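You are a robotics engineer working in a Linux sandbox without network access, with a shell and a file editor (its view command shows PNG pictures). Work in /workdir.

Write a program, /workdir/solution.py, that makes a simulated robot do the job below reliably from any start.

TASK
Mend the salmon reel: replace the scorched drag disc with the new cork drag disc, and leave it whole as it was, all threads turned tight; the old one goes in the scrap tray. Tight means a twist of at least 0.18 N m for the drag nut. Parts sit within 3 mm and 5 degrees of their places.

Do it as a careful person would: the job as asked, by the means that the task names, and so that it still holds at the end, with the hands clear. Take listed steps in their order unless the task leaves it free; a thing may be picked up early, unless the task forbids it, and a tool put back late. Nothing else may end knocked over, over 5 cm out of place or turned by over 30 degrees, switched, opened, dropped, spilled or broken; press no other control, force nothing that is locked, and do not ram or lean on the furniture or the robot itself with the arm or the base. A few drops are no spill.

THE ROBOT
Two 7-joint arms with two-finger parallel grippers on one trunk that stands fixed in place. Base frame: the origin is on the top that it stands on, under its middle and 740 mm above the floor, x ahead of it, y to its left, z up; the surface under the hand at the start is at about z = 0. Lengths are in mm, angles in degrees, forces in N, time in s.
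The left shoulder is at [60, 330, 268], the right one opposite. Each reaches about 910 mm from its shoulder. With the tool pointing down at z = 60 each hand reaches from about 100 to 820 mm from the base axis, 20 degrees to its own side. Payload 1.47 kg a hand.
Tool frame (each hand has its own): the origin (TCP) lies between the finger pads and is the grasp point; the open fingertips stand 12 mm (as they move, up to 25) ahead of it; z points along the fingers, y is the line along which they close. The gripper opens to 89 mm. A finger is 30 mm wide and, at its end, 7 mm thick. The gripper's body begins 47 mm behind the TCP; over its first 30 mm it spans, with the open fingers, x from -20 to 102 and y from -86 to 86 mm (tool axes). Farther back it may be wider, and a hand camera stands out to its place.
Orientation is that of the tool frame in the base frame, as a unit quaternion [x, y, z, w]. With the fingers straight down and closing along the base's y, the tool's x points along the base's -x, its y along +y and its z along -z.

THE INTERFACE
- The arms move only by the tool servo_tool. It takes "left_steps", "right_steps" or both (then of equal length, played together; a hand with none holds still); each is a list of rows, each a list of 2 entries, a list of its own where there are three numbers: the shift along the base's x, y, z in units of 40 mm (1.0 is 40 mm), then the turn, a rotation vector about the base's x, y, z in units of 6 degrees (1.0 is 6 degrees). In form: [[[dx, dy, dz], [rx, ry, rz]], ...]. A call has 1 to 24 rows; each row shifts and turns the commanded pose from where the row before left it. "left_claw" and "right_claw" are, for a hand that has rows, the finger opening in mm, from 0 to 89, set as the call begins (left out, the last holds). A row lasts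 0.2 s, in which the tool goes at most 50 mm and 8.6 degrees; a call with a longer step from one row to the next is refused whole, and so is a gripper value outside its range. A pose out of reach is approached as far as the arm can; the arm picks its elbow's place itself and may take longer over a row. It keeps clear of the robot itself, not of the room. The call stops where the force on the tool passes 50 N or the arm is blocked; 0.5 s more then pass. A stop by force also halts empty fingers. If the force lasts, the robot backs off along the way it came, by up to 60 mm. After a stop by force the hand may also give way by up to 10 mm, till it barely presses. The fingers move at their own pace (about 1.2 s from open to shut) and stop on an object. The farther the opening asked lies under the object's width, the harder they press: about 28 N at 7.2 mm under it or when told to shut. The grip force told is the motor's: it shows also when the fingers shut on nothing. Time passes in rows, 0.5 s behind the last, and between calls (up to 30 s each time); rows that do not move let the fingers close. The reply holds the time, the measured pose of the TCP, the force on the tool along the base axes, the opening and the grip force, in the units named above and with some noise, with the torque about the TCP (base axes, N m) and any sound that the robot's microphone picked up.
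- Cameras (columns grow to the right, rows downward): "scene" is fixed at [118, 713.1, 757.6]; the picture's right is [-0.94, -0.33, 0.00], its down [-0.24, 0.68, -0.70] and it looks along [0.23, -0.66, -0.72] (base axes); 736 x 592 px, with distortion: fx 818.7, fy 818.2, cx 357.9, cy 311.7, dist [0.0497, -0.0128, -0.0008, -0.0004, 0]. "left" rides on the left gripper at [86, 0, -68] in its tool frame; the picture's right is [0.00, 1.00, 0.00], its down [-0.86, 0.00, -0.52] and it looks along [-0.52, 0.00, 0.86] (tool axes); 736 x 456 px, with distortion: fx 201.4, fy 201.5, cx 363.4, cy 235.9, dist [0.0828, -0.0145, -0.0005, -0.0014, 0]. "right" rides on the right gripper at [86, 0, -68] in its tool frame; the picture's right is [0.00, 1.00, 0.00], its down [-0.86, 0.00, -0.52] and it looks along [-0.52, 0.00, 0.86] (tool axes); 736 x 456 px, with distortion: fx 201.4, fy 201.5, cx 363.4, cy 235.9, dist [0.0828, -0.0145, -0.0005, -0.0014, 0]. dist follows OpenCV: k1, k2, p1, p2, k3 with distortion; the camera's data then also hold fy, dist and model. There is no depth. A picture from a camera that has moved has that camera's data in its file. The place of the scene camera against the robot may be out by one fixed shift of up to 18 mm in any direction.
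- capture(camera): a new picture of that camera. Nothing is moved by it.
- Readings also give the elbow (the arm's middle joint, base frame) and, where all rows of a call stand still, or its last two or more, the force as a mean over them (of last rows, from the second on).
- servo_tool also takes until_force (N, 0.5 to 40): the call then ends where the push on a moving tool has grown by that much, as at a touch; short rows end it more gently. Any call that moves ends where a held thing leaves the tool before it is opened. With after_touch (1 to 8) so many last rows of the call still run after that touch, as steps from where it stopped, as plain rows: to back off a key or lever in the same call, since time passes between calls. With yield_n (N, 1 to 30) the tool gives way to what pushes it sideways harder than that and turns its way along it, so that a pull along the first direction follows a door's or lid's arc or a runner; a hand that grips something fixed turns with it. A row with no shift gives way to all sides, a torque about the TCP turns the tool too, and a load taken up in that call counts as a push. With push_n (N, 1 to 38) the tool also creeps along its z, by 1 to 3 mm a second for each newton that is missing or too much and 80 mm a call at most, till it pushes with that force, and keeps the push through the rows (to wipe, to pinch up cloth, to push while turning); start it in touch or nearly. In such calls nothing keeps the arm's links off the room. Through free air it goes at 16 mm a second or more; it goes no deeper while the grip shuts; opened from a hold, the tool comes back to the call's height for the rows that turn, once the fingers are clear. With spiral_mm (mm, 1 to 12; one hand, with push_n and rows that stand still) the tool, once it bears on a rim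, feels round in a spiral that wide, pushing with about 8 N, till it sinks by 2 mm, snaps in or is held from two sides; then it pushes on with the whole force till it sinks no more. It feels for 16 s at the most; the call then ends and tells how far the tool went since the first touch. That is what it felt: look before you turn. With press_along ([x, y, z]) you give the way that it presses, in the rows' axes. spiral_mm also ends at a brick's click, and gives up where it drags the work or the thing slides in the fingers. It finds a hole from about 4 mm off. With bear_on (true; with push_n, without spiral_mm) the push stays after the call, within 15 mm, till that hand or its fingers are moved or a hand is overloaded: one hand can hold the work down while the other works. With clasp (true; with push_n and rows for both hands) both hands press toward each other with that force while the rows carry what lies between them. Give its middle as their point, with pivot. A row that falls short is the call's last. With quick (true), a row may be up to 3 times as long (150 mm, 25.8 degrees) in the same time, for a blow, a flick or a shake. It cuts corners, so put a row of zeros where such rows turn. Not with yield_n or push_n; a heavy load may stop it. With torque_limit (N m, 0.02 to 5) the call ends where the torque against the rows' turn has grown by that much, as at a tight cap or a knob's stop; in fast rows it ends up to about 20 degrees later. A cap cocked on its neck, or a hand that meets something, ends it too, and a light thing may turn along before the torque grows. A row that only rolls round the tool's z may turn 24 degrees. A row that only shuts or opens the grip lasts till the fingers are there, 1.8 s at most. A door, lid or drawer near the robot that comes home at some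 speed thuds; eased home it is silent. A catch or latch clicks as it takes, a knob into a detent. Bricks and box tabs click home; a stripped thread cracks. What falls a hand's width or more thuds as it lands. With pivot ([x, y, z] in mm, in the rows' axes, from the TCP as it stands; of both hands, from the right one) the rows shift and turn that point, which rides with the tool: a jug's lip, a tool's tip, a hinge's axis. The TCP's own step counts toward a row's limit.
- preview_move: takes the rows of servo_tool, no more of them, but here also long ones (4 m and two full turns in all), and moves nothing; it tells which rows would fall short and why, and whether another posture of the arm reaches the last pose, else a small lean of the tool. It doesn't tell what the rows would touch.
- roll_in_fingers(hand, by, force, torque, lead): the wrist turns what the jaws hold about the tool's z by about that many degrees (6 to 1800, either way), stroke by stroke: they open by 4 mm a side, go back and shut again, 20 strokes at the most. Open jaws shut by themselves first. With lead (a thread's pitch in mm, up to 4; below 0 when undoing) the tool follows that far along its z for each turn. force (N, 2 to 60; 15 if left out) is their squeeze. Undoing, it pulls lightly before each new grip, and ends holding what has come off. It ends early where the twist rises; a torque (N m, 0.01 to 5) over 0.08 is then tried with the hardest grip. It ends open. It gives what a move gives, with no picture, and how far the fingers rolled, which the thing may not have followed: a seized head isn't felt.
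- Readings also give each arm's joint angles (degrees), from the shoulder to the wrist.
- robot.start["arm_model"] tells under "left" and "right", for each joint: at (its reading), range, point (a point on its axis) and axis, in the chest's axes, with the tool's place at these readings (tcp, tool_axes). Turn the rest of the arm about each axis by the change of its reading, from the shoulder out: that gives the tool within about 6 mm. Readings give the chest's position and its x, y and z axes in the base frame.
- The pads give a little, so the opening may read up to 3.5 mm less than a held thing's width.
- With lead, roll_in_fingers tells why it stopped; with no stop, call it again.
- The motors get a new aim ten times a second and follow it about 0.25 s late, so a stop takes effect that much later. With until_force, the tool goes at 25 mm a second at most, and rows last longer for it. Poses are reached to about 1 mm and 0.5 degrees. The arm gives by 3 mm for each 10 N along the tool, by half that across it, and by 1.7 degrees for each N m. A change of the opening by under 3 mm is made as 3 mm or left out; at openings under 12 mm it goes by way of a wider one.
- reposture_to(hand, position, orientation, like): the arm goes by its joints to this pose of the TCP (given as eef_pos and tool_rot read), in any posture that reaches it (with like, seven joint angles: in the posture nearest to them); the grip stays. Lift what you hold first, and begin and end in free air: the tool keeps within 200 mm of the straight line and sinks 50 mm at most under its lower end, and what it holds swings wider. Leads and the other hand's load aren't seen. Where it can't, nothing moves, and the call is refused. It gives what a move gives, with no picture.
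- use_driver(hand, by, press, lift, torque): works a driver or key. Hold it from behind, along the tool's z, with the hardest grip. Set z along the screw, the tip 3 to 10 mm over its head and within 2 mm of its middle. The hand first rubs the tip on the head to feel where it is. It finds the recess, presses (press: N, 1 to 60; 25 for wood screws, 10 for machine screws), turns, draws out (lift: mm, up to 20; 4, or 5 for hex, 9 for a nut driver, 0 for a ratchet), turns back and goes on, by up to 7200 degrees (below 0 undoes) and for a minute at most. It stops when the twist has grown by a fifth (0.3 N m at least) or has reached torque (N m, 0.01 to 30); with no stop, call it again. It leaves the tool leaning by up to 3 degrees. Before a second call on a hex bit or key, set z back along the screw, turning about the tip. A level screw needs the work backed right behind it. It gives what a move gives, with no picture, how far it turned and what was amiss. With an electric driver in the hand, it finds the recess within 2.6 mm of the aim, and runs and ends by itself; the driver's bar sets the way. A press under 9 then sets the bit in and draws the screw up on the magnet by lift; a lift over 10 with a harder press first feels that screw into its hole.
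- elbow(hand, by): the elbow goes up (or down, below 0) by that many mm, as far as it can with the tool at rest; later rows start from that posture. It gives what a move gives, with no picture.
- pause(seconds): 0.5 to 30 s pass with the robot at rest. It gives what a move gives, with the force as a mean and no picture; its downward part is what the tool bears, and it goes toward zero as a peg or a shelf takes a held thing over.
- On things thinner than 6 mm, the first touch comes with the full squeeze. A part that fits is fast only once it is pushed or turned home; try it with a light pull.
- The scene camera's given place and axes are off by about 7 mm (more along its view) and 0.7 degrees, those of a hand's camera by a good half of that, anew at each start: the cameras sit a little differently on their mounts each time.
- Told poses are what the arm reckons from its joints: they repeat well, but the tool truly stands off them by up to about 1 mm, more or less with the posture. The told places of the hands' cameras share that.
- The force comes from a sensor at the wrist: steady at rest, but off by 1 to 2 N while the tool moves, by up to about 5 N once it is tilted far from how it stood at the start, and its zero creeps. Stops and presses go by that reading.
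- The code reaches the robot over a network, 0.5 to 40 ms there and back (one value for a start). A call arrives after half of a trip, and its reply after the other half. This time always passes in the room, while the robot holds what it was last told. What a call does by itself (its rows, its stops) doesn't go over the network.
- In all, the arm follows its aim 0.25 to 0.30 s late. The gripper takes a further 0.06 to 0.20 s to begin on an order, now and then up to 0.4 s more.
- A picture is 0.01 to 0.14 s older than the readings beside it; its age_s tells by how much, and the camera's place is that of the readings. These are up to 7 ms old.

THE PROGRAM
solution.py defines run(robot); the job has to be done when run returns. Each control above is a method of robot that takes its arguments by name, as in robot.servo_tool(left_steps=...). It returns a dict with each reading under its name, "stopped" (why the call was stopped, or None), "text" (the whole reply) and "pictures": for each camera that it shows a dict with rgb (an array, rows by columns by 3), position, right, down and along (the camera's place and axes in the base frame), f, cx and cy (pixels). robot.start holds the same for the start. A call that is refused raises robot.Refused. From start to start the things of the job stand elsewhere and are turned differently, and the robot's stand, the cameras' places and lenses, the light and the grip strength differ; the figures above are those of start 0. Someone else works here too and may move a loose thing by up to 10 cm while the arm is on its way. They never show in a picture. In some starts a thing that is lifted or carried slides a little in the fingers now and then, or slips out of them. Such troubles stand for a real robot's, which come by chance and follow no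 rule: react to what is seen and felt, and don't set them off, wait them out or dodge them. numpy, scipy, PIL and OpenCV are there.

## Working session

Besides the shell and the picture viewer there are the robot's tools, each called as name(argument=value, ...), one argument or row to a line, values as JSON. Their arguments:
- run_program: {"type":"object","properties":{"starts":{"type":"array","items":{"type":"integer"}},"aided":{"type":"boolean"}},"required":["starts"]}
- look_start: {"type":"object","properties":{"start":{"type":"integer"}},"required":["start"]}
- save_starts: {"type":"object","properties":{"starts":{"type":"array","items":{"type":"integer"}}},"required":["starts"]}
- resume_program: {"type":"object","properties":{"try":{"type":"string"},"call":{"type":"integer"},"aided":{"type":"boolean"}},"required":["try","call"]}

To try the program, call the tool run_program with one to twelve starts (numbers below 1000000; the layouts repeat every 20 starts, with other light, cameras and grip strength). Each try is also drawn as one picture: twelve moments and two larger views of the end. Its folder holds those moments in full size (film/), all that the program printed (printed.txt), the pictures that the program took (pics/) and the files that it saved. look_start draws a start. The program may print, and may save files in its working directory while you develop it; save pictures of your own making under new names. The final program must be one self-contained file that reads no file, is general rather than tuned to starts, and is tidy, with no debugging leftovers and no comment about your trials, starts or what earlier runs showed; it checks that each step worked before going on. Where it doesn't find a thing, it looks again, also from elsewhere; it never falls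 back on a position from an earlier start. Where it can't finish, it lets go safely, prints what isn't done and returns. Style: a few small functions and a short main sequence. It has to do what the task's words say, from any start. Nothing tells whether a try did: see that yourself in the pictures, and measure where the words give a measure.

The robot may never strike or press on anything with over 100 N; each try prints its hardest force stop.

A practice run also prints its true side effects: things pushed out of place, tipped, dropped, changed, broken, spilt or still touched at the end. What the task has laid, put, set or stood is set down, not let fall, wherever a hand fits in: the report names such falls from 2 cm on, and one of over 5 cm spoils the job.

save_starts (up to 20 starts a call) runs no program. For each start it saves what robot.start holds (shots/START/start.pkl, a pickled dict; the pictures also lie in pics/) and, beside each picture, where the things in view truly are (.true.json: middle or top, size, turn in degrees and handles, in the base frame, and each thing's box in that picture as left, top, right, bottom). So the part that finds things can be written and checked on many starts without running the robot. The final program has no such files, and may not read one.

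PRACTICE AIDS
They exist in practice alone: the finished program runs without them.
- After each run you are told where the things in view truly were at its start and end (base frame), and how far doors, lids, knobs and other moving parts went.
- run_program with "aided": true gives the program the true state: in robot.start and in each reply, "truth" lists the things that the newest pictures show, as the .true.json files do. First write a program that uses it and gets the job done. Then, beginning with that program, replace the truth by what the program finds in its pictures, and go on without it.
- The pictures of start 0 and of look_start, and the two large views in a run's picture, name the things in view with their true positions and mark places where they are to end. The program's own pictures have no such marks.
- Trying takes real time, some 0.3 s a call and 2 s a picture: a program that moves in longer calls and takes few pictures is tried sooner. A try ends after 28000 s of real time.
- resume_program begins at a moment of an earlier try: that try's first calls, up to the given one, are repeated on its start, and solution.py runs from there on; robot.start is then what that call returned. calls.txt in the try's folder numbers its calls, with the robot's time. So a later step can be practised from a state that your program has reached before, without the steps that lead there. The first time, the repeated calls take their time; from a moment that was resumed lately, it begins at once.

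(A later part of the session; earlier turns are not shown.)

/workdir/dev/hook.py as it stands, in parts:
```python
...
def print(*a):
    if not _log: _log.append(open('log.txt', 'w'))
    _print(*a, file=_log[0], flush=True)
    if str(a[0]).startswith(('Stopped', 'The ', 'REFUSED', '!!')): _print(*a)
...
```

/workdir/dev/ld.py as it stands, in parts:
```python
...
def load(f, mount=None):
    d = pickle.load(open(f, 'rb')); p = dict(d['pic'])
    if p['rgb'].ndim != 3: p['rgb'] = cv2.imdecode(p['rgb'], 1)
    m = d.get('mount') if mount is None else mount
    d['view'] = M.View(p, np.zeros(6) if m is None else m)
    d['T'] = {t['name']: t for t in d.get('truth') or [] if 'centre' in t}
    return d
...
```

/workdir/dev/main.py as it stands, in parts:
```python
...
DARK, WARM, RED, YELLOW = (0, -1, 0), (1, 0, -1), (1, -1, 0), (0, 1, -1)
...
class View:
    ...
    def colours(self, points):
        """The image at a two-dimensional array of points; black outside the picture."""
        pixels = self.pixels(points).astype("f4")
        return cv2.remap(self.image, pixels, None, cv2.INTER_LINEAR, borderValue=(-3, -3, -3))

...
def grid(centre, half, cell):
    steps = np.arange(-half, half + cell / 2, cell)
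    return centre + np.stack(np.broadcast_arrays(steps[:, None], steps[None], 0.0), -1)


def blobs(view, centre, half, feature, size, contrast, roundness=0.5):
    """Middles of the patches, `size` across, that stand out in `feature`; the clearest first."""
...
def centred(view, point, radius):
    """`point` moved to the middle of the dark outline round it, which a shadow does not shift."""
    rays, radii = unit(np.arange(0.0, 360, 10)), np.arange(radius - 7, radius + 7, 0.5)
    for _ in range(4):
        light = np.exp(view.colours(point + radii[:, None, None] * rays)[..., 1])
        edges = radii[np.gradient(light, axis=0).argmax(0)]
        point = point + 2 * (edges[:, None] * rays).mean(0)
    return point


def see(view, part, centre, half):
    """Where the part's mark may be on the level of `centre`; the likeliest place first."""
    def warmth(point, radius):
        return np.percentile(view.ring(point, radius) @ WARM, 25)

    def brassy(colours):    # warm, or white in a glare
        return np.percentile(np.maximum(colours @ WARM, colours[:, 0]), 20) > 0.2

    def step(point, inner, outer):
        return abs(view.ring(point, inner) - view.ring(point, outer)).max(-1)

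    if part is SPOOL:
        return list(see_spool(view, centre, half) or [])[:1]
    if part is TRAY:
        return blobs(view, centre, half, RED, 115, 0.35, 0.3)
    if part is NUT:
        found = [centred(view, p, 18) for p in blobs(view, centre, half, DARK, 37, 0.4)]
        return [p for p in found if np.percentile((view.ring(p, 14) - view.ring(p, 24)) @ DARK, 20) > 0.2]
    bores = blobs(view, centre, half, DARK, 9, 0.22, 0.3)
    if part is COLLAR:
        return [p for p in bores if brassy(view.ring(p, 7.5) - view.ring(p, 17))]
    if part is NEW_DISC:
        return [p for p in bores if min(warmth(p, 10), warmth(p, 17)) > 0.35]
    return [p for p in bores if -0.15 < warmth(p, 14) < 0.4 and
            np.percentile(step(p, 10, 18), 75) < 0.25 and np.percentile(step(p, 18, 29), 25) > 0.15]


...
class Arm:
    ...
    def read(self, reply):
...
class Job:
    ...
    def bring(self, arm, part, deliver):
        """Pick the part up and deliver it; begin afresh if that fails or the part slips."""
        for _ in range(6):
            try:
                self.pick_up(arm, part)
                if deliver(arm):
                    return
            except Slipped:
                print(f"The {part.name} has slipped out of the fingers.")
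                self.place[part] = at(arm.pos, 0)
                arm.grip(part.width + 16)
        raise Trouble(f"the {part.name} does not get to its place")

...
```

```bash
cd /workdir && grep -v "out of reach, approached as far as the arm can: row 1$" runs/037_start39/log.txt | tail -75 | cut -c1-190; cat dev/ld.py dev/show.py
```

```text
175   234 r put_aside/set_down/feel            [161.6 -47.5  28.6] e[90.  0.] f[ 0.2 -0.2  0.7] t-0.01 w35.7 j[36, -6, 36, 163, 10, 22, -27] the force on the tool changed by as much
176   236 r set_down/let_go/grip               [161.7 -47.5  28.6] e[90.  0.] f[ 0.2 -0.2  0. ] t0.0 w48.0 j[36, -6, 36, 163, 10, 22, -27] 
177   239 r travel/rise/move                   [161.6 -48.1 369.2] e[89.9  0. ] f[ 0.  -0.1 -0.3] t-0.01 w48.0 j[40, -37, 20, 124, 12, 91, -33] 
178   242 r travel/follow/move                 [280.8 -80.7 369.5] e[0.1 0. ] f[ 0.  -0.1 -0.1] t0.0 w48.0 j[12, -31, 26, 119, 13, 90, 34] 
179   243 r travel/follow/lift_elbow           [280.3 -80.9 369.2] e[0.3 0. ] f[ 0.3 -0.1  0.1] t-0.01 w48.0 j[22, -30, 19, 119, 9, 89, 38] 
180   243 r find_room/travel/move              [280.1 -79.8 370.4] e[-0.2 -0.3] f[0.  0.1 0. ] t0.01 w48.0 j[22, -30, 19, 120, 9, 88, 39] 
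181   244 r new/find_room/look                 [280.2 -80.3 370.6] e[-0.3 -0.3] f[0. 0. 0.] t0.0 w48.3 j[22, -30, 19, 120, 9, 88, 39] 
182 PIC new/find_room/look
      TRUTH drag nut [161. -48.  12.] yaw 62.0 tilt 0
   == find_room ('thrust collar', 1778, array([[  62.9, -448.3,    0. ]]))
183   246 r take_from_spindle/travel/follow    [280.6 -80.  370. ] e[66.3 -0.1] f[ 0.3 -0.1  0. ] t-0.01 w48.0 j[36, -28, 9, 120, 4, 88, -22] 
184   248 r travel/follow/move                 [210.2 149.9 370.5] e[90.   0.2] f[ 0.3  0.1 -0.1] t0.01 w48.0 j[47, 7, 28, 86, -3, 88, -15] 
185   248 r travel/follow/lift_elbow           [209.9 149.9 370.3] e[89.9  0.1] f[ 0.3 -0.1  0. ] t-0.01 w48.0 j[47, 6, 28, 86, -3, 88, -15] 
186   250 r take_from_spindle/travel/move      [210.4 150.1 165.6] e[90.  -0.1] f[ 0.5 -0.2  0. ] t0.01 w48.3 j[47, 11, 27, 115, -6, 55, -13] 
187   252 r take_from_spindle/take/move        [210.7 148.9 136.6] e[90.  -0.1] f[0.1 0.1 0.1] t0.0 w38.4 j[47, 14, 27, 118, -8, 50, -12] 
188   255 r take_from_spindle/take/feel        [211.2 150.7 105.1] e[90.  0.] f[0.3 0.1 0.2] t-0.01 w38.1 j[48, 17, 26, 119, -10, 46, -10] 
189   255 r take_from_spindle/take/move        [210.2 149.6 106.5] e[90.  -0.1] f[ 0.3 -0.1  0.1] t0.0 w38.4 j[48, 17, 26, 119, -10, 46, -10] 
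190   257 r take/close_on/grip                 [210.3 149.5 106.5] e[90.  -0.1] f[0.7 0.  0.2] t0.0 w21.9 j[48, 17, 26, 119, -10, 46, -10] 
191   259 r put_aside/carry/feel               [209.6 149.7 138. ] e[90.  -0.1] f[ 0.1  0.1 -0.2] t0.0 w10.5 j[47, 14, 27, 117, -8, 51, -12] the held thing left the tool; the comman
The thrust collar has slipped out of the fingers.
192   260 r take_off/bring/grip                [209.6 149.7 137.9] e[90.  -0.1] f[ 0.2  0.1 -0.2] t-0.01 w38.4 j[47, 14, 27, 117, -8, 51, -12] 
193   261 r travel/rise/move                   [210.  149.7 164.9] e[90.  -0.1] f[ 0.2 -0.1  0. ] t-0.01 w38.4 j[46, 11, 28, 116, -6, 55, -13] 
194   262 r travel/follow/move                 [210.2 149.8 165. ] e[90.  -0.1] f[0.2 0.  0.1] t0.0 w38.4 j[46, 11, 28, 116, -6, 55, -13] 
195   263 r travel/follow/lift_elbow           [210.2 149.8 165. ] e[90.  -0.1] f[ 0.1 -0.1  0.2] t0.0 w38.4 j[46, 11, 28, 116, -6, 55, -13] 
196   263 r take_from_spindle/travel/move      [210.2 149.8 165. ] e[90.  -0.1] f[ 0.2 -0.2  0.1] t0.0 w38.4 j[46, 11, 28, 116, -6, 55, -13] 
197   264 r take_from_spindle/take/move        [210.2 149.7 136.2] e[90.   0.1] f[ 0.2 -0.1 -0.1] t0.0 w38.4 j[47, 14, 27, 117, -8, 51, -12] 
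198   267 r take_from_spindle/take/feel        [209.7 149.9 105.6] e[90.   0.1] f[ 0.2 -0.1  0.1] t0.01 w38.4 j[47, 17, 26, 119, -10, 46, -10] 
199   268 r take_from_spindle/take/move        [210.6 149.  106.6] e[90.   0.1] f[ 0.2 -0.1  0.1] t0.0 w38.4 j[47, 17, 26, 119, -10, 46, -10] 
200   269 r take/close_on/grip                 [210.6 149.2 106.8] e[90.   0.1] f[ 0.4 -0.2  0.2] t-0.01 w10.5 j[47, 17, 26, 119, -10, 46, -10] 
201   271 r take_from_spindle/take/grip        [210.5 149.3 106.8] e[90.   0.1] f[ 0.3 -0.3  0.2] t0.0 w38.4 j[47, 17, 26, 119, -10, 46, -10] 
202   272 r travel/rise/move                   [210.4 149.6 209.5] e[89.9  0.1] f[ 0.2 -0.2 -0.3] t-0.01 w38.4 j[45, 8, 29, 111, -4, 62, -14] 
203   273 r travel/follow/move                 [210.4 149.5 209.3] e[90.   0.1] f[ 0.2 -0.1 -0.1] t0.0 w38.4 j[45, 8, 29, 111, -4, 62, -14] 
204   274 r travel/follow/lift_elbow           [210.4 149.5 209.2] e[90.   0.1] f[ 0.1  0.  -0.1] t0.0 w38.4 j[45, 8, 29, 111, -4, 62, -14] 
205   274 r locate/travel/move                 [210.4 149.5 209.3] e[90.   0.1] f[ 0.1 -0.3 -0.1] t0.0 w38.4 j[45, 8, 29, 111, -4, 62, -14] 
206   275 r new/locate/grip                    [210.3 149.4 209.2] e[90.  -0.3] f[ 0.2 -0.1 -0.1] t0.0 w70.5 j[45, 8, 29, 112, -4, 61, -14] 
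207   276 r new/locate/look                    [210.3 149.5 209.2] e[90.  -0.3] f[0.4 0.  0.1] t0.0 w70.5 j[45, 8, 29, 112, -4, 61, -14] 
208 PIC new/locate/look
      TRUTH thrust collar [166. 162.  73.] yaw -130.0 tilt 180
   == locate ('thrust collar', False, array([210.3, 149.7,   0. ]))
209   278 r travel/rise/move                   [210.2 149.1 370.4] e[90.  -0.1] f[ 0.6  0.2 -0.1] t0.0 w69.9 j[45, 6, 30, 87, -3, 87, -15] 
210   279 r search/travel/follow               [210.2 149.4 370.6] e[29.  -0.1] f[0.3 0.  0. ] t0.0 w70.5 j[48, 6, 27, 87, -3, 88, 46] 
211   282 r travel/follow/move                 [ 270.1 -130.3  370.1] e[-0.1 -0.1] f[ 0.1  0.  -0.1] t0.0 w70.5 j[35, -36, 6, 125, 3, 91, 40] 
212   282 r search/travel/move                 [ 270.1 -129.6  370.3] e[ 0.  -0.1] f[ 0.2 -0.1 -0.1] t0.0 w70.5 j[35, -36, 6, 125, 3, 91, 40] 
213   283 r new/search/look                    [ 270.1 -129.6  370.3] e[ 0.  -0.1] f[ 0.2  0.  -0.2] t0.0 w70.5 j[35, -36, 6, 125, 3, 91, 40] 
214 PIC new/search/look
215   285 r travel/follow/move                 [ 281.4 -225.   370.3] e[2.3 0.2] f[ 0.3 -0.1  0.1] t0.0 w70.5 j[33, -44, -5, 130, -3, 94, 27] 
216   286 r travel/follow/move                 [ 289.7 -299.4  369.9] e[ 0.  -0.3] f[0.3 0.4 0.2] t0.0 w70.5 j[29, -49, -12, 131, -9, 96, 20] 
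217   287 r search/travel/move                 [ 290.7 -300.5  369.7] e[-0.   0.5] f[0.3 0.  0.2] t0.0 w70.5 j[29, -48, -12, 131, -9, 97, 20] 
218   288 r new/search/look                    [ 290.6 -300.4  369.7] e[-0.   0.5] f[0.2 0.  0.2] t0.0 w70.5 j[29, -48, -12, 131, -9, 97, 20] 
219 PIC new/search/look
220   289 r travel/follow/move                 [ 273.5 -187.1  370.1] e[5.5 0.1] f[0.1 0.3 0.1] t0.0 w70.5 j[35, -42, -1, 129, -1, 93, 29] 
221   290 r travel/follow/move                 [250.2 -20.3 369.5] e[0.1 0.1] f[ 0.3 -0.1 -0.1] t0.0 w70.5 j[37, -23, 17, 115, 7, 87, 52] 
222   291 r search/travel/move                 [250.4 -20.9 369.7] e[0.1 0.1] f[ 0.4  0.  -0.1] t-0.01 w70.5 j[37, -23, 17, 115, 7, 87, 52] 
223   292 r new/search/look                    [250.4 -20.9 369.7] e[0.1 0.1] f[ 0.2 -0.2  0. ] t-0.01 w70.5 j[37, -23, 17, 115, 7, 87, 52] 
224 PIC new/search/look
225   294 r travel/follow/move                 [ 282.7 -197.   370. ] e[ 6.3 -0.1] f[ 0.2 -0.3  0.3] t-0.01 w70.5 j[34, -42, -2, 129, -1, 93, 26] 
226   295 r travel/follow/move                 [ 305.4 -317.6  370. ] e[1.5 0. ] f[ 0.4 -0.2  0.1] t-0.01 w70.5 j[28, -46, -14, 130, -10, 96, 16] 
227   296 r travel/follow/move                 [ 330.5 -449.5  368.8] e[0.  0.1] f[0.3 0.  0.2] t-0.01 w70.5 j[26, -44, -31, 123, -20, 96, 1] 
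228   298 r travel/follow/lift_elbow           [ 330.5 -448.7  369.1] e[0.  0.1] f[ 0.5 -0.2 -0.1] t-0.01 w70.5 j[-7, -35, -11, 124, -6, 90, -16] 
229   298 r search/travel/move                 [ 330.2 -450.4  370. ] e[0.  0.1] f[ 0.3  0.  -0.1] t-0.01 w70.5 j[-7, -35, -11, 124, -6, 91, -16] 
230   299 r new/search/look                    [ 330.3 -450.3  369.9] e[0.  0.1] f[0.3 0.  0. ] t-0.01 w70.5 j[-7, -35, -11, 124, -6, 91, -16] 
231 PIC new/search/look
232   301 r travel/follow/move                 [ 283.  -315.9  370.5] e[-4.  -0.1] f[ 0.3 -0.2  0.3] t-0.01 w70.5 j[-5, -49, 5, 132, 3, 97, 3] 
233   302 r travel/follow/move                 [ 250.7 -220.3  369.6] e[-0.1  0.1] f[ 0.4 -0.5  0. ] t0.0 w70.5 j[0, -52, 15, 132, 12, 99, 12] 
234   303 r search/travel/move                 [ 249.8 -219.8  370.4] e[ 0.3 -0.2] f[ 0.4 -0.5 -0.1] t0.0 w70.5 j[0, -52, 15, 132, 12, 99, 11] 
235   304 r new/search/look                    [ 249.9 -220.   370.3] e[ 0.3 -0.2] f[ 0.4 -0.4 -0.2] t0.0 w70.5 j[0, -52, 15, 132, 12, 99, 11] 
236 PIC new/search/look
237   305 r travel/follow/move                 [ 249.9 -118.2  369.5] e[ 6.5 -0.2] f[ 0.3 -0.4  0.1] t0.0 w70.5 j[2, -45, 28, 125, 19, 96, 18] 
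238   306 r travel/follow/lift_elbow           [ 249.8 -118.3  369.4] e[ 6.5 -0.2] f[ 0.4 -0.2  0.2] t0.0 w70.5 j[20, -40, 18, 126, 11, 92, 28] 
239   309 r travel/follow/move                 [250.5  99.8 371. ] e[ 0.2 -0. ] f[ 0.2 -0.1 -0.1] t0.0 w70.5 j[19, -2, 46, 95, 1, 86, 65] 
240   310 r travel/follow/lift_elbow           [250.6  99.6 370.9] e[ 0.2 -0. ] f[ 0.5  0.  -0.1] t0.0 w70.5 j[19, -2, 46, 95, 1, 86, 65] 
241   311 r search/travel/move                 [249.8 100.2 370.8] e[-0.3  0. ] f[0.6 0.1 0. ] t0.0 w70.5 j[19, -2, 47, 95, 1, 86, 66] 
242   312 r new/search/look                    [249.8 100.2 370.8] e[-0.3  0. ] f[0.5 0.  0. ] t0.0 w70.5 j[19, -2, 47, 95, 1, 86, 66] 
243 PIC new/search/look
Stopped: the thrust collar is nowhere to be seen. Not done: take off the thrust collar; take off the spool; put the scorched disc in the tray; fit the cork disc; put back the spool; put back
import sys, pickle, glob, cv2, numpy as np, importlib.util
spec = importlib.util.spec_from_file_location('M', '/workdir/dev/main.py'); M = importlib.util.module_from_spec(spec); sys.modules['M']=M; spec.loader.exec_module(M)
np.set_printoptions(suppress=True, precision=1, linewidth=200)
def load(f, mount=None):
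    d = pickle.load(open(f, 'rb')); p = dict(d['pic'])
    if p['rgb'].ndim != 3: p['rgb'] = cv2.imdecode(p['rgb'], 1)
    m = d.get('mount') if mount is None else mount
    d['view'] = M.View(p, np.zeros(6) if m is None else m)
    d['T'] = {t['name']: t for t in d.get('truth') or [] if 'centre' in t}
    return d
def top(view, c, half, cell, gam=0.6):
    im = (np.exp(view.colours(M.grid(np.array(c, float), half, cell))) - 8).clip(0, 255)
    return (255 * (im[::-1, ::-1, ::-1] / 255) ** gam).astype('u1').copy()
import sys, pickle, cv2, numpy as np
# show.py out cols scale crop|- gamma files   (png-encoded or raw pkls)
out, cols, sc, crop, gam = sys.argv[1], int(sys.argv[2]), float(sys.argv[3]), sys.argv[4], float(sys.argv[5])
ims=[]
for f in sys.argv[6:]:
    if f.endswith('.pkl'):
        r=pickle.load(open(f,'rb'))['pic']['rgb']
        im = r if r.ndim==3 else cv2.imdecode(r,1)
        im=im[...,::-1].copy()
    else: im=cv2.imread(f)
    if crop!='-':
        a,b,c,d=map(int,crop.split(',')); im=im[b:d,a:c]
    im=(255*(im/255.)**gam).astype('u1')
    im=cv2.resize(im,None,fx=sc,fy=sc,interpolation=cv2.INTER_CUBIC)
    cv2.putText(im,'/'.join(f.split('/')[-2:])[-40:],(4,14),0,0.45,(0,255,255),1)
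    ims.append(im)
while len(ims)%cols: ims.append(np.zeros_like(ims[0]))
cv2.imwrite(out,np.vstack([np.hstack(ims[i:i+cols]) for i in range(0,len(ims),cols)]))
```

```bash
cd /workdir && python3 dev/show.py a.png 2 1.2 - 0.8 runs/037_start24/38[27]*.pkl runs/037_start24/401*.pkl runs/037_start24/413*.pkl && python3 dev/show.py b.png 2 2.5 218,130,518,400 0.8 runs/037_start39/208*.pkl runs/037_start39/243*.pkl
```

```text
(no output)
```

View /workdir/a.png

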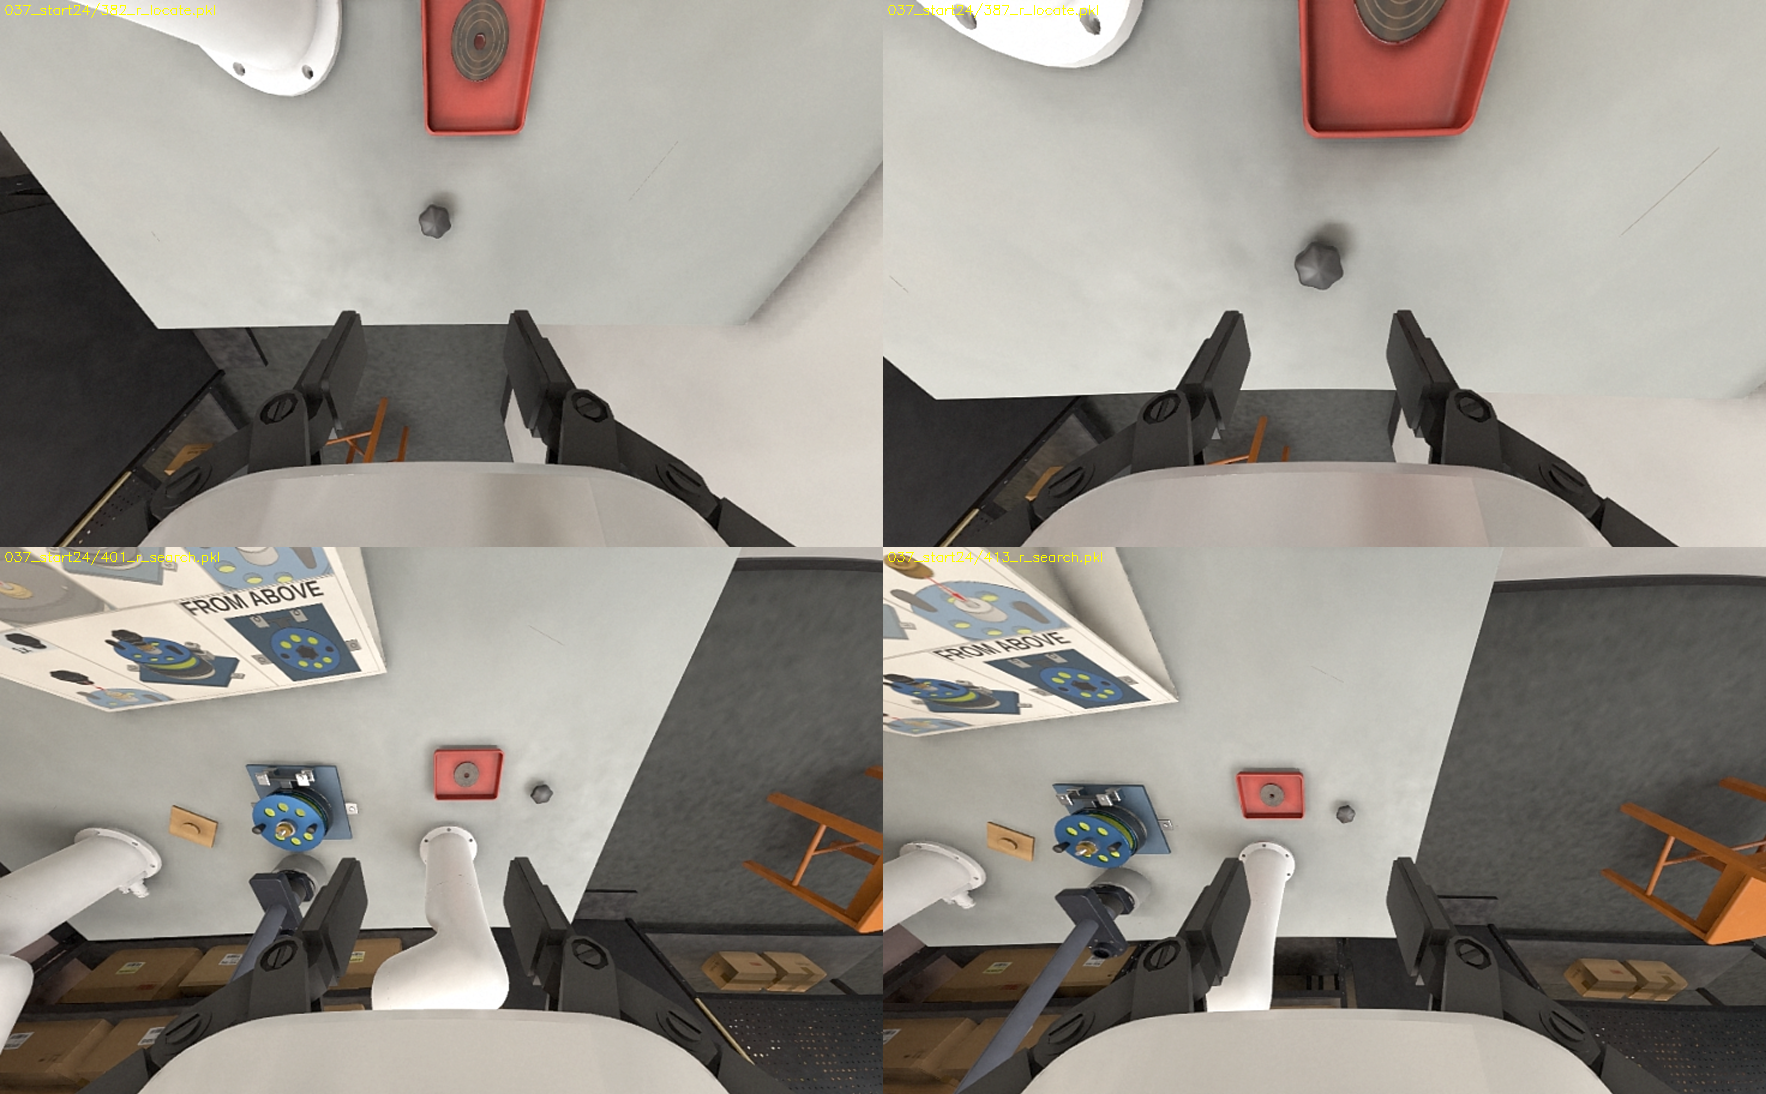

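View /workdir/b.png

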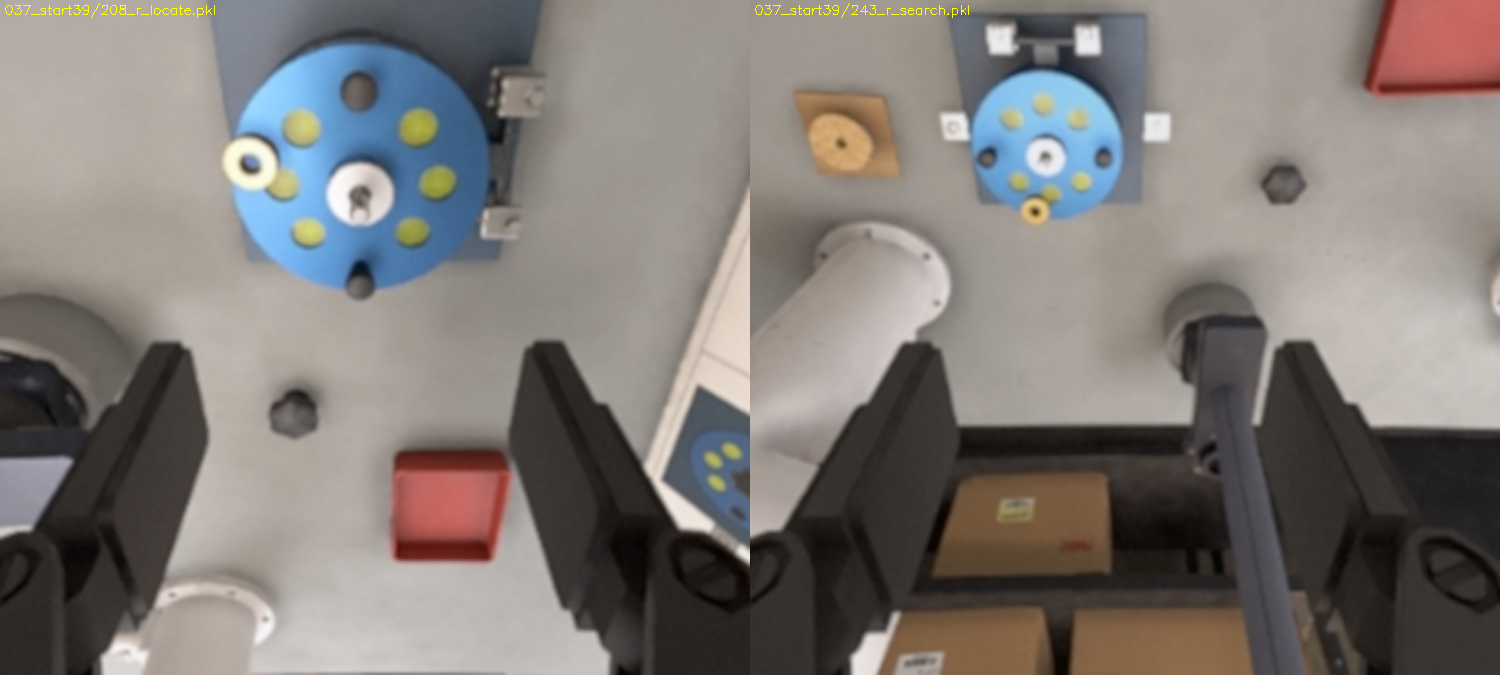

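```bash
cd /workdir/dev && cat t8.py; cat > t12.py <<'E'
from ld import *
ims=[]
for f in sorted(glob.glob('/workdir/runs/037_start24/38[27]*.pkl')+glob.glob('/workdir/runs/037_start24/4*.pkl')):
    d=load(f); v=d['view']; c=np.array([194,-501,17.])
    b=M.blobs(v,c,25,M.DARK,37,0.4)
    print(f[-18:],b,[M.centred(v,p,18) for p in b],M.see(v,M.NUT,c,25))
    pts=M.grid(c,62,37/40); im=v.colours(pts)@np.array(M.DARK,'f4'); th=cv2.morphologyEx(im,cv2.MORPH_TOPHAT,np.ones((61,61),'u1'))
    ims.append(np.vstack([(im*150).clip(0,255),(th*150).clip(0,255),(th>0.4)*255]).astype('u1'))
cv2.imwrite('/workdir/a.png',cv2.resize(np.hstack(ims),None,fx=2,fy=2))
E
python3 t12.py
```

```text
from ld import *
# all loose parts in all saved pictures: errors of see()
P={'drag nut':(M.NUT,11.5),'thrust collar':(M.COLLAR,4.5),'cork drag disc':(M.NEW_DISC,4.5),'scorched drag disc':(M.OLD_DISC,4.5),'reel spool':(M.SPOOL,23.5)}
from collections import defaultdict
R=defaultdict(list)
pat=sys.argv[1:] or ['01[68]_*','030_*']
for f in sorted(sum((glob.glob(f'/workdir/runs/{p}/*.pkl') for p in pat),[])):
    kind=f.split('_')[-1][:-4]
    if kind not in ('locate','search','scrap'): continue
    d=load(f); v=d['view']
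    if d['mount'] is None or not np.any(d['mount']): continue
    for name,(part,h) in P.items():
        t=d['T'].get(name)
        if not t or t['tilt']>5 or t['centre'][2]-h>15: continue
        c=M.at(t['centre'],round(t['centre'][2]-h+.01)+part.face)
        dist=M.span(c-d['pos'])
        if kind=='search':
            if dist>250: continue
            r=M.see(v,part,M.at(d['pos'],c[2])-[30,0,0],420)
        else:
            if dist>40: continue
            r=M.see(v,part,c,130)
        e=sorted(float(M.span(p-c)) for p in r)
        R[name,kind].append((f[14:],e))
for k,L in sorted(R.items()):
    hit=[e[0] for f,e in L if e and e[0]<8]
    print(k,len(L),'hit',len(hit),'err med/max',np.round([np.median(hit),max(hit)],1) if hit else None,'false',sum(x>=8 for f,e in L for x in e))
    for f,e in L:
        if len(e)!=1 or e[0]>(8 if k[1]=="search" else 1.8): print('      ',f,np.round(e,1))
4/382_r_locate.pkl [array([ 195.4, -498.3,   17. ])] [array([ 193.4, -501.9,   17. ])] [array([ 193.4, -501.9,   17. ])]
4/387_r_locate.pkl [] [] []
4/401_r_search.pkl [array([ 196. , -497.9,   17. ])] [array([ 192.6, -501. ,   17. ])] [array([ 192.6, -501. ,   17. ])]
4/406_r_search.pkl [] [] []
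4/413_r_search.pkl [array([ 195. , -500.4,   17. ])] [array([ 192.5, -501.5,   17. ])] [array([ 192.5, -501.5,   17. ])]
4/418_r_search.pkl [] [] []
4/425_r_search.pkl [] [] []
```

View /workdir/a.png

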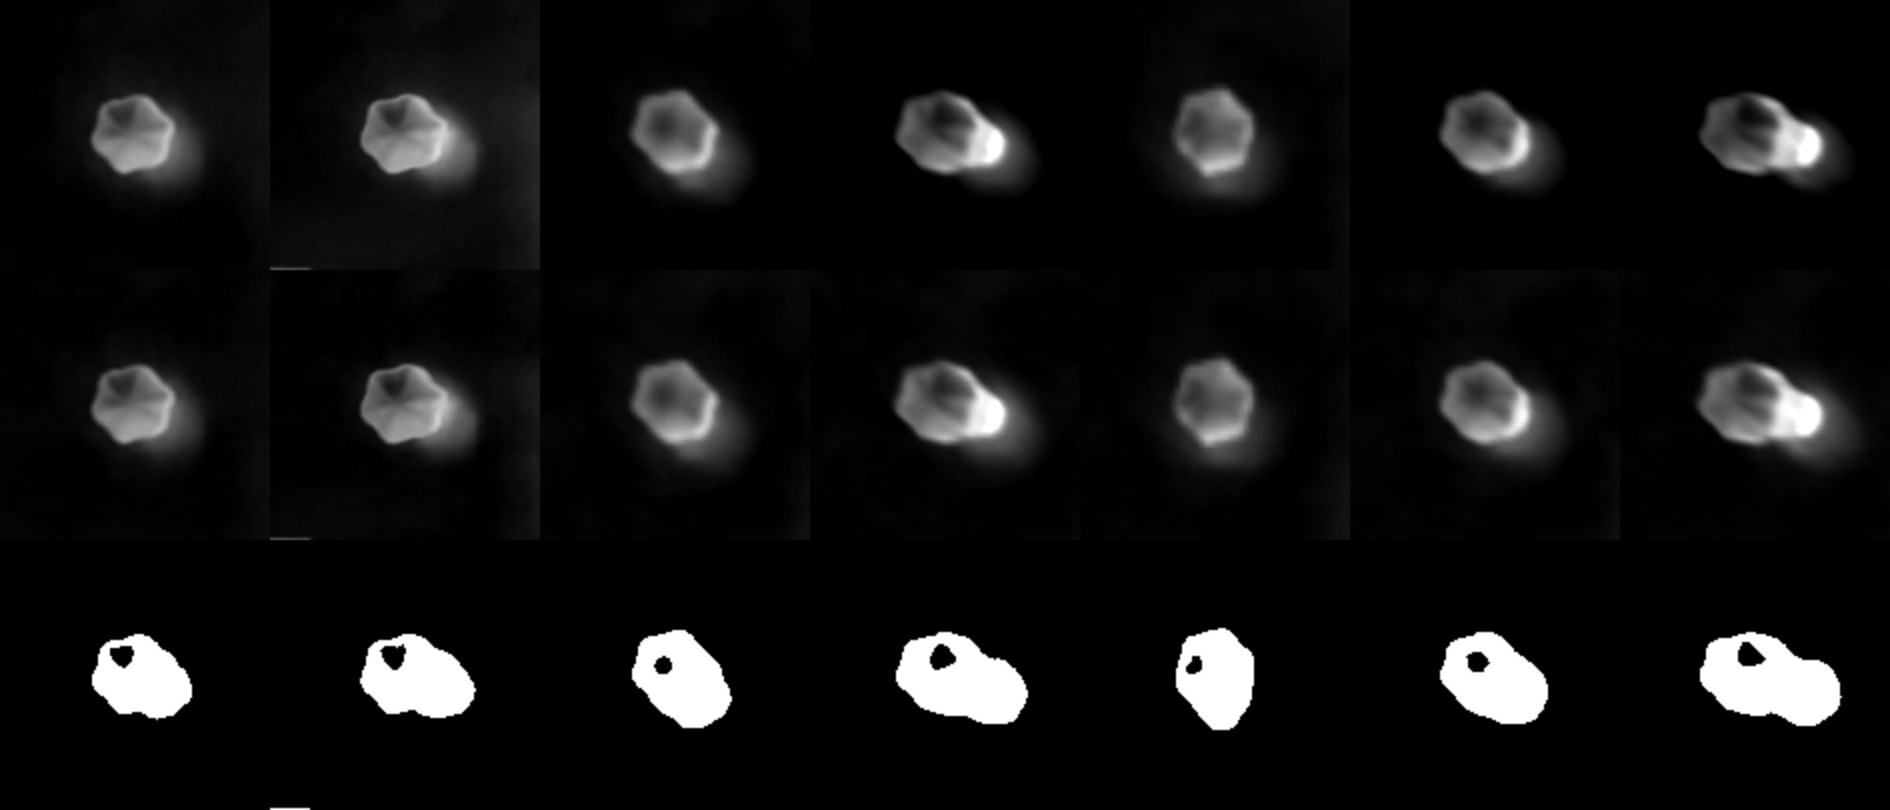

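```bash
cd /workdir && for f in runs/0*/log.txt; do grep -B3 "has slipped" $f | grep -v "TRUTH\|  >" | cut -c1-175 | sed "s|^|${f:5:12} |" ; done | tail -70; ls -d runs/0*_start* | wc -l
```

```text
030_start11/ 258   415 r take_from_spindle/take/move        [159.8 149.9  56.9] e[90.1 -0.2] f[-0.2 -0.5  0. ] t-0.01 w62.3 j[40, 24, 39, 123, -23, 40, 4] 
030_start11/ 259   416 r take/close_on/grip                 [159.7 149.9  57. ] e[90.2 -0.2] f[-0.1 -0.7  0.1] t-0.01 w45.9 j[40, 24, 39, 123, -23, 40, 4] 
030_start11/ 260   417 r _carry2/carry/feel                 [159.6 149.8  84.1] e[90.2 -0.2] f[-0.3  0.  -0.1] t-0.01 w33.5 j[38, 20, 41, 123, -19, 43, 2] the held thing left the tool; the
030_start11/ The scorched disc has slipped out of the fingers.
030_start7/l 346   546 r pick_up/take/move                  [ 408.2 -312.4   27.2] e[89.8  0.1] f[-0.5  0.1 -0.2] t0.0 w37.4 j[16, 3, -12, 154, 1, 24, -88] 
030_start7/l 347   547 r take/close_on/grip                 [ 408.2 -312.4   27.2] e[89.8  0.1] f[-0.6  0.3  0. ] t0.0 w21.6 j[16, 3, -13, 154, 1, 24, -88] 
030_start7/l 348   549 r _carry2/carry/feel                 [ 407.7 -312.2   50.4] e[89.8  0.1] f[-0.4 -0.1 -0.2] t-0.01 w9.4 j[16, -2, -13, 154, -1, 28, -86] the held thing left the tool;
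030_start7/l The thrust collar has slipped out of the fingers.
035_start11/ 330   488 r _carry2/carry/feel                 [212.   2.  88.] e[90.2 -0. ] f[-0.9  0.  -1.8] t-0.01 w27.9 j[40, -6, 26, 149, 5, 37, -29] 
035_start11/ 331   489 r carry/follow/move                  [208.8  13.1  87.8] e[90.3  0.3] f[-0.7  0.  -1.8] t-0.01 w27.9 j[40, -4, 27, 147, 3, 37, -26] 
035_start11/ 332   490 r carry/follow/move                  [183.9  83.1 163.7] e[90.6  0.2] f[-0.6  0.   0.1] t-0.01 w16.1 j[42, -3, 31, 131, 2, 52, -18] the held thing left the tool; the
035_start11/ The spool has slipped out of the fingers.
035_start3/l 205   286 r take_from_spindle/take/move        [260.3   0.2  93.6] e[90.  -0.1] f[ 0.2 -0.1  0.1] t0.02 w43.9 j[28, -3, 31, 145, 3, 38, -33] 
035_start3/l 206   287 r take/close_on/grip                 [260.2   0.2  93.4] e[90.  -0.1] f[-0.4 -0.2  0. ] t0.02 w28.1 j[28, -3, 31, 145, 3, 38, -34] 
035_start3/l 207   290 r bring/_put2/feel                   [260.5   0.2 124.8] e[90.  -0.1] f[-0.1 -0.1  0. ] t0.01 w15.8 j[28, -8, 31, 143, 6, 44, -36] the held thing left the tool; the 
035_start3/l The spool has slipped out of the fingers.
035_start9/l 379   593 r take/close_on/grip                 [ 226.1 -350.    29.4] e[-7.4 12.6] f[ 0.  -0.5  0.3] t0.0 w22.0 j[-17, -26, 14, 178, 10, 41, -6] 
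035_start9/l 380   596 r _carry2/carry/feel                 [ 225.3 -350.2   65.7] e[-7.4 12.6] f[ 0.3 -0.1 -0.6] t0.0 w22.0 j[-16, -38, 13, 176, 10, 54, -6] 
035_start9/l 381   598 r carry/follow/move                  [ 236.5 -243.4   65.9] e[35.3 12.9] f[ 0.5 -0.4 -0.2] t-0.02 w9.9 j[8, -30, 24, 171, 13, 50, -17] the held thing left the tool; 
035_start9/l The thrust collar has slipped out of the fingers.
037_start20/ 226   547 r put_aside/carry/feel               [260.4 100.1 163.9] e[90.6 -0.2] f[ 0.4 -0.1 -1.5] t-0.01 w28.2 j[52, 5, 13, 122, -1, 53, -25] 
037_start20/ 227   548 r carry/follow/move                  [235.2  36.6 163.8] e[90.3 -0.2] f[ 0.4  0.  -1.6] t0.01 w28.2 j[52, -8, 13, 136, 2, 51, -27] 
037_start20/ 228   549 r carry/follow/move                  [208.7 -33.5  89.9] e[90.3  0.1] f[ 0.3  0.3 -0.1] t0.0 w16.0 j[52, -12, 12, 155, 4, 37, -30] the held thing left the tool; the 
037_start20/ The spool has slipped out of the fingers.
037_start20/ --
037_start20/ 255   787 r take_off/bring/put_aside           [212.1 -38.9  64.3] e[-92.1  -0.2] f[ 0.4  0.3 -1.8] t0.0 w28.2 j[48, -8, 15, 157, 4, 31, 152] 
037_start20/ 256   818 r take_off/bring/put_aside           [212.1 -38.9  64.3] e[-92.1  -0.2] f[ 0.1  0.2 -1.6] t0.0 w28.2 j[48, -8, 15, 157, 4, 31, 152] 
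037_start20/ 257   819 r put_aside/carry/feel               [212.3 -38.6  86.8] e[-92.1  -0.2] f[-0.1  0.3  0. ] t-0.01 w16.0 j[48, -13, 15, 156, 5, 36, 150] the held thing left the tool; 
037_start20/ The spool has slipped out of the fingers.
037_start39/ 189   255 r take_from_spindle/take/move        [210.2 149.6 106.5] e[90.  -0.1] f[ 0.3 -0.1  0.1] t0.0 w38.4 j[48, 17, 26, 119, -10, 46, -10] 
037_start39/ 190   257 r take/close_on/grip                 [210.3 149.5 106.5] e[90.  -0.1] f[0.7 0.  0.2] t0.0 w21.9 j[48, 17, 26, 119, -10, 46, -10] 
037_start39/ 191   259 r put_aside/carry/feel               [209.6 149.7 138. ] e[90.  -0.1] f[ 0.1  0.1 -0.2] t0.0 w10.5 j[47, 14, 27, 117, -8, 51, -12] the held thing left the tool; the 
037_start39/ The thrust collar has slipped out of the fingers.
88
```

```bash
cd /workdir && python3 - <<'E'
p='dev/main.py'; s=open(p).read()
def rep(a,b,n=1):
    global s
    assert s.count(a)==n,(a,s.count(a)); s=s.replace(a,b)
rep("blobs(view, centre, half, DARK, 37, 0.4)]","blobs(view, centre, half, DARK, 40, 0.4, 0.25)]")
rep('''    for _ in range(4):
        light''','''    for _ in range(6):
        light''')
open(p,'w').write(s)
E
cd dev; python3 t8.py '03[057]_*' 2>&1 | cut -c1-150 | tail -80
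```

```text
('cork drag disc', 'locate') 50 hit 50 err med/max [1.4 2.6] false 0
       030_start13/286_l_locate.pkl [2.5]
       030_start15/279_l_locate.pkl [2.1]
       030_start15/282_l_locate.pkl [1.9]
       035_start9/290_l_locate.pkl [2.5]
       037_start10/277_l_locate.pkl [1.9]
       037_start20/328_l_locate.pkl [2.]
       037_start33/282_l_locate.pkl [2.4]
       037_start33/287_l_locate.pkl [2.6]
       037_start34/287_l_locate.pkl [2.6]
       037_start6/287_l_locate.pkl [2.]
       037_start9/270_l_locate.pkl [2.4]
('cork drag disc', 'search') 53 hit 53 err med/max [1.5 3.4] false 0
('drag nut', 'locate') 48 hit 48 err med/max [0.9 2.2] false 0
       030_start7/379_r_locate.pkl [2.2]
('drag nut', 'search') 14 hit 14 err med/max [2.1 3.1] false 1
       037_start24/401_r_search.pkl [  0.9 702. ]
('reel spool', 'locate') 66 hit 66 err med/max [0.9 1.9] false 0
       030_start0/324_r_locate.pkl [1.9]
       030_start0/344_r_locate.pkl [1.9]
       037_start10/309_r_locate.pkl [1.8]
('reel spool', 'search') 4 hit 4 err med/max [2.5 2.7] false 0
('scorched drag disc', 'locate') 2 hit 2 err med/max [0.8 0.9] false 0
('scorched drag disc', 'scrap') 27 hit 27 err med/max [0.6 1.8] false 0
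       037_start9/254_r_scrap.pkl [1.8]
('scorched drag disc', 'search') 12 hit 12 err med/max [1.7 2.9] false 0
('thrust collar', 'locate') 53 hit 53 err med/max [1.  2.1] false 0
       035_start14/362_r_locate.pkl [2.1]
       035_start8/405_r_locate.pkl [1.9]
       035_start9/375_r_locate.pkl [1.9]
('thrust collar', 'search') 8 hit 8 err med/max [2.8 4.5] false 9
       030_start0/279_r_search.pkl [  4.5 308.7]
       030_start0/283_r_search.pkl [  2.8 323.1]
       030_start0/311_r_search.pkl [  3.9 308.8]
       030_start0/315_r_search.pkl [  2.8 322.8 467.9]
       030_start0/329_r_search.pkl [  4.5 309.2]
       030_start0/333_r_search.pkl [  2.6 322.6]
       030_start11/297_r_search.pkl [  1.2 236.4]
       030_start11/301_r_search.pkl [  1.5 245. ]
```

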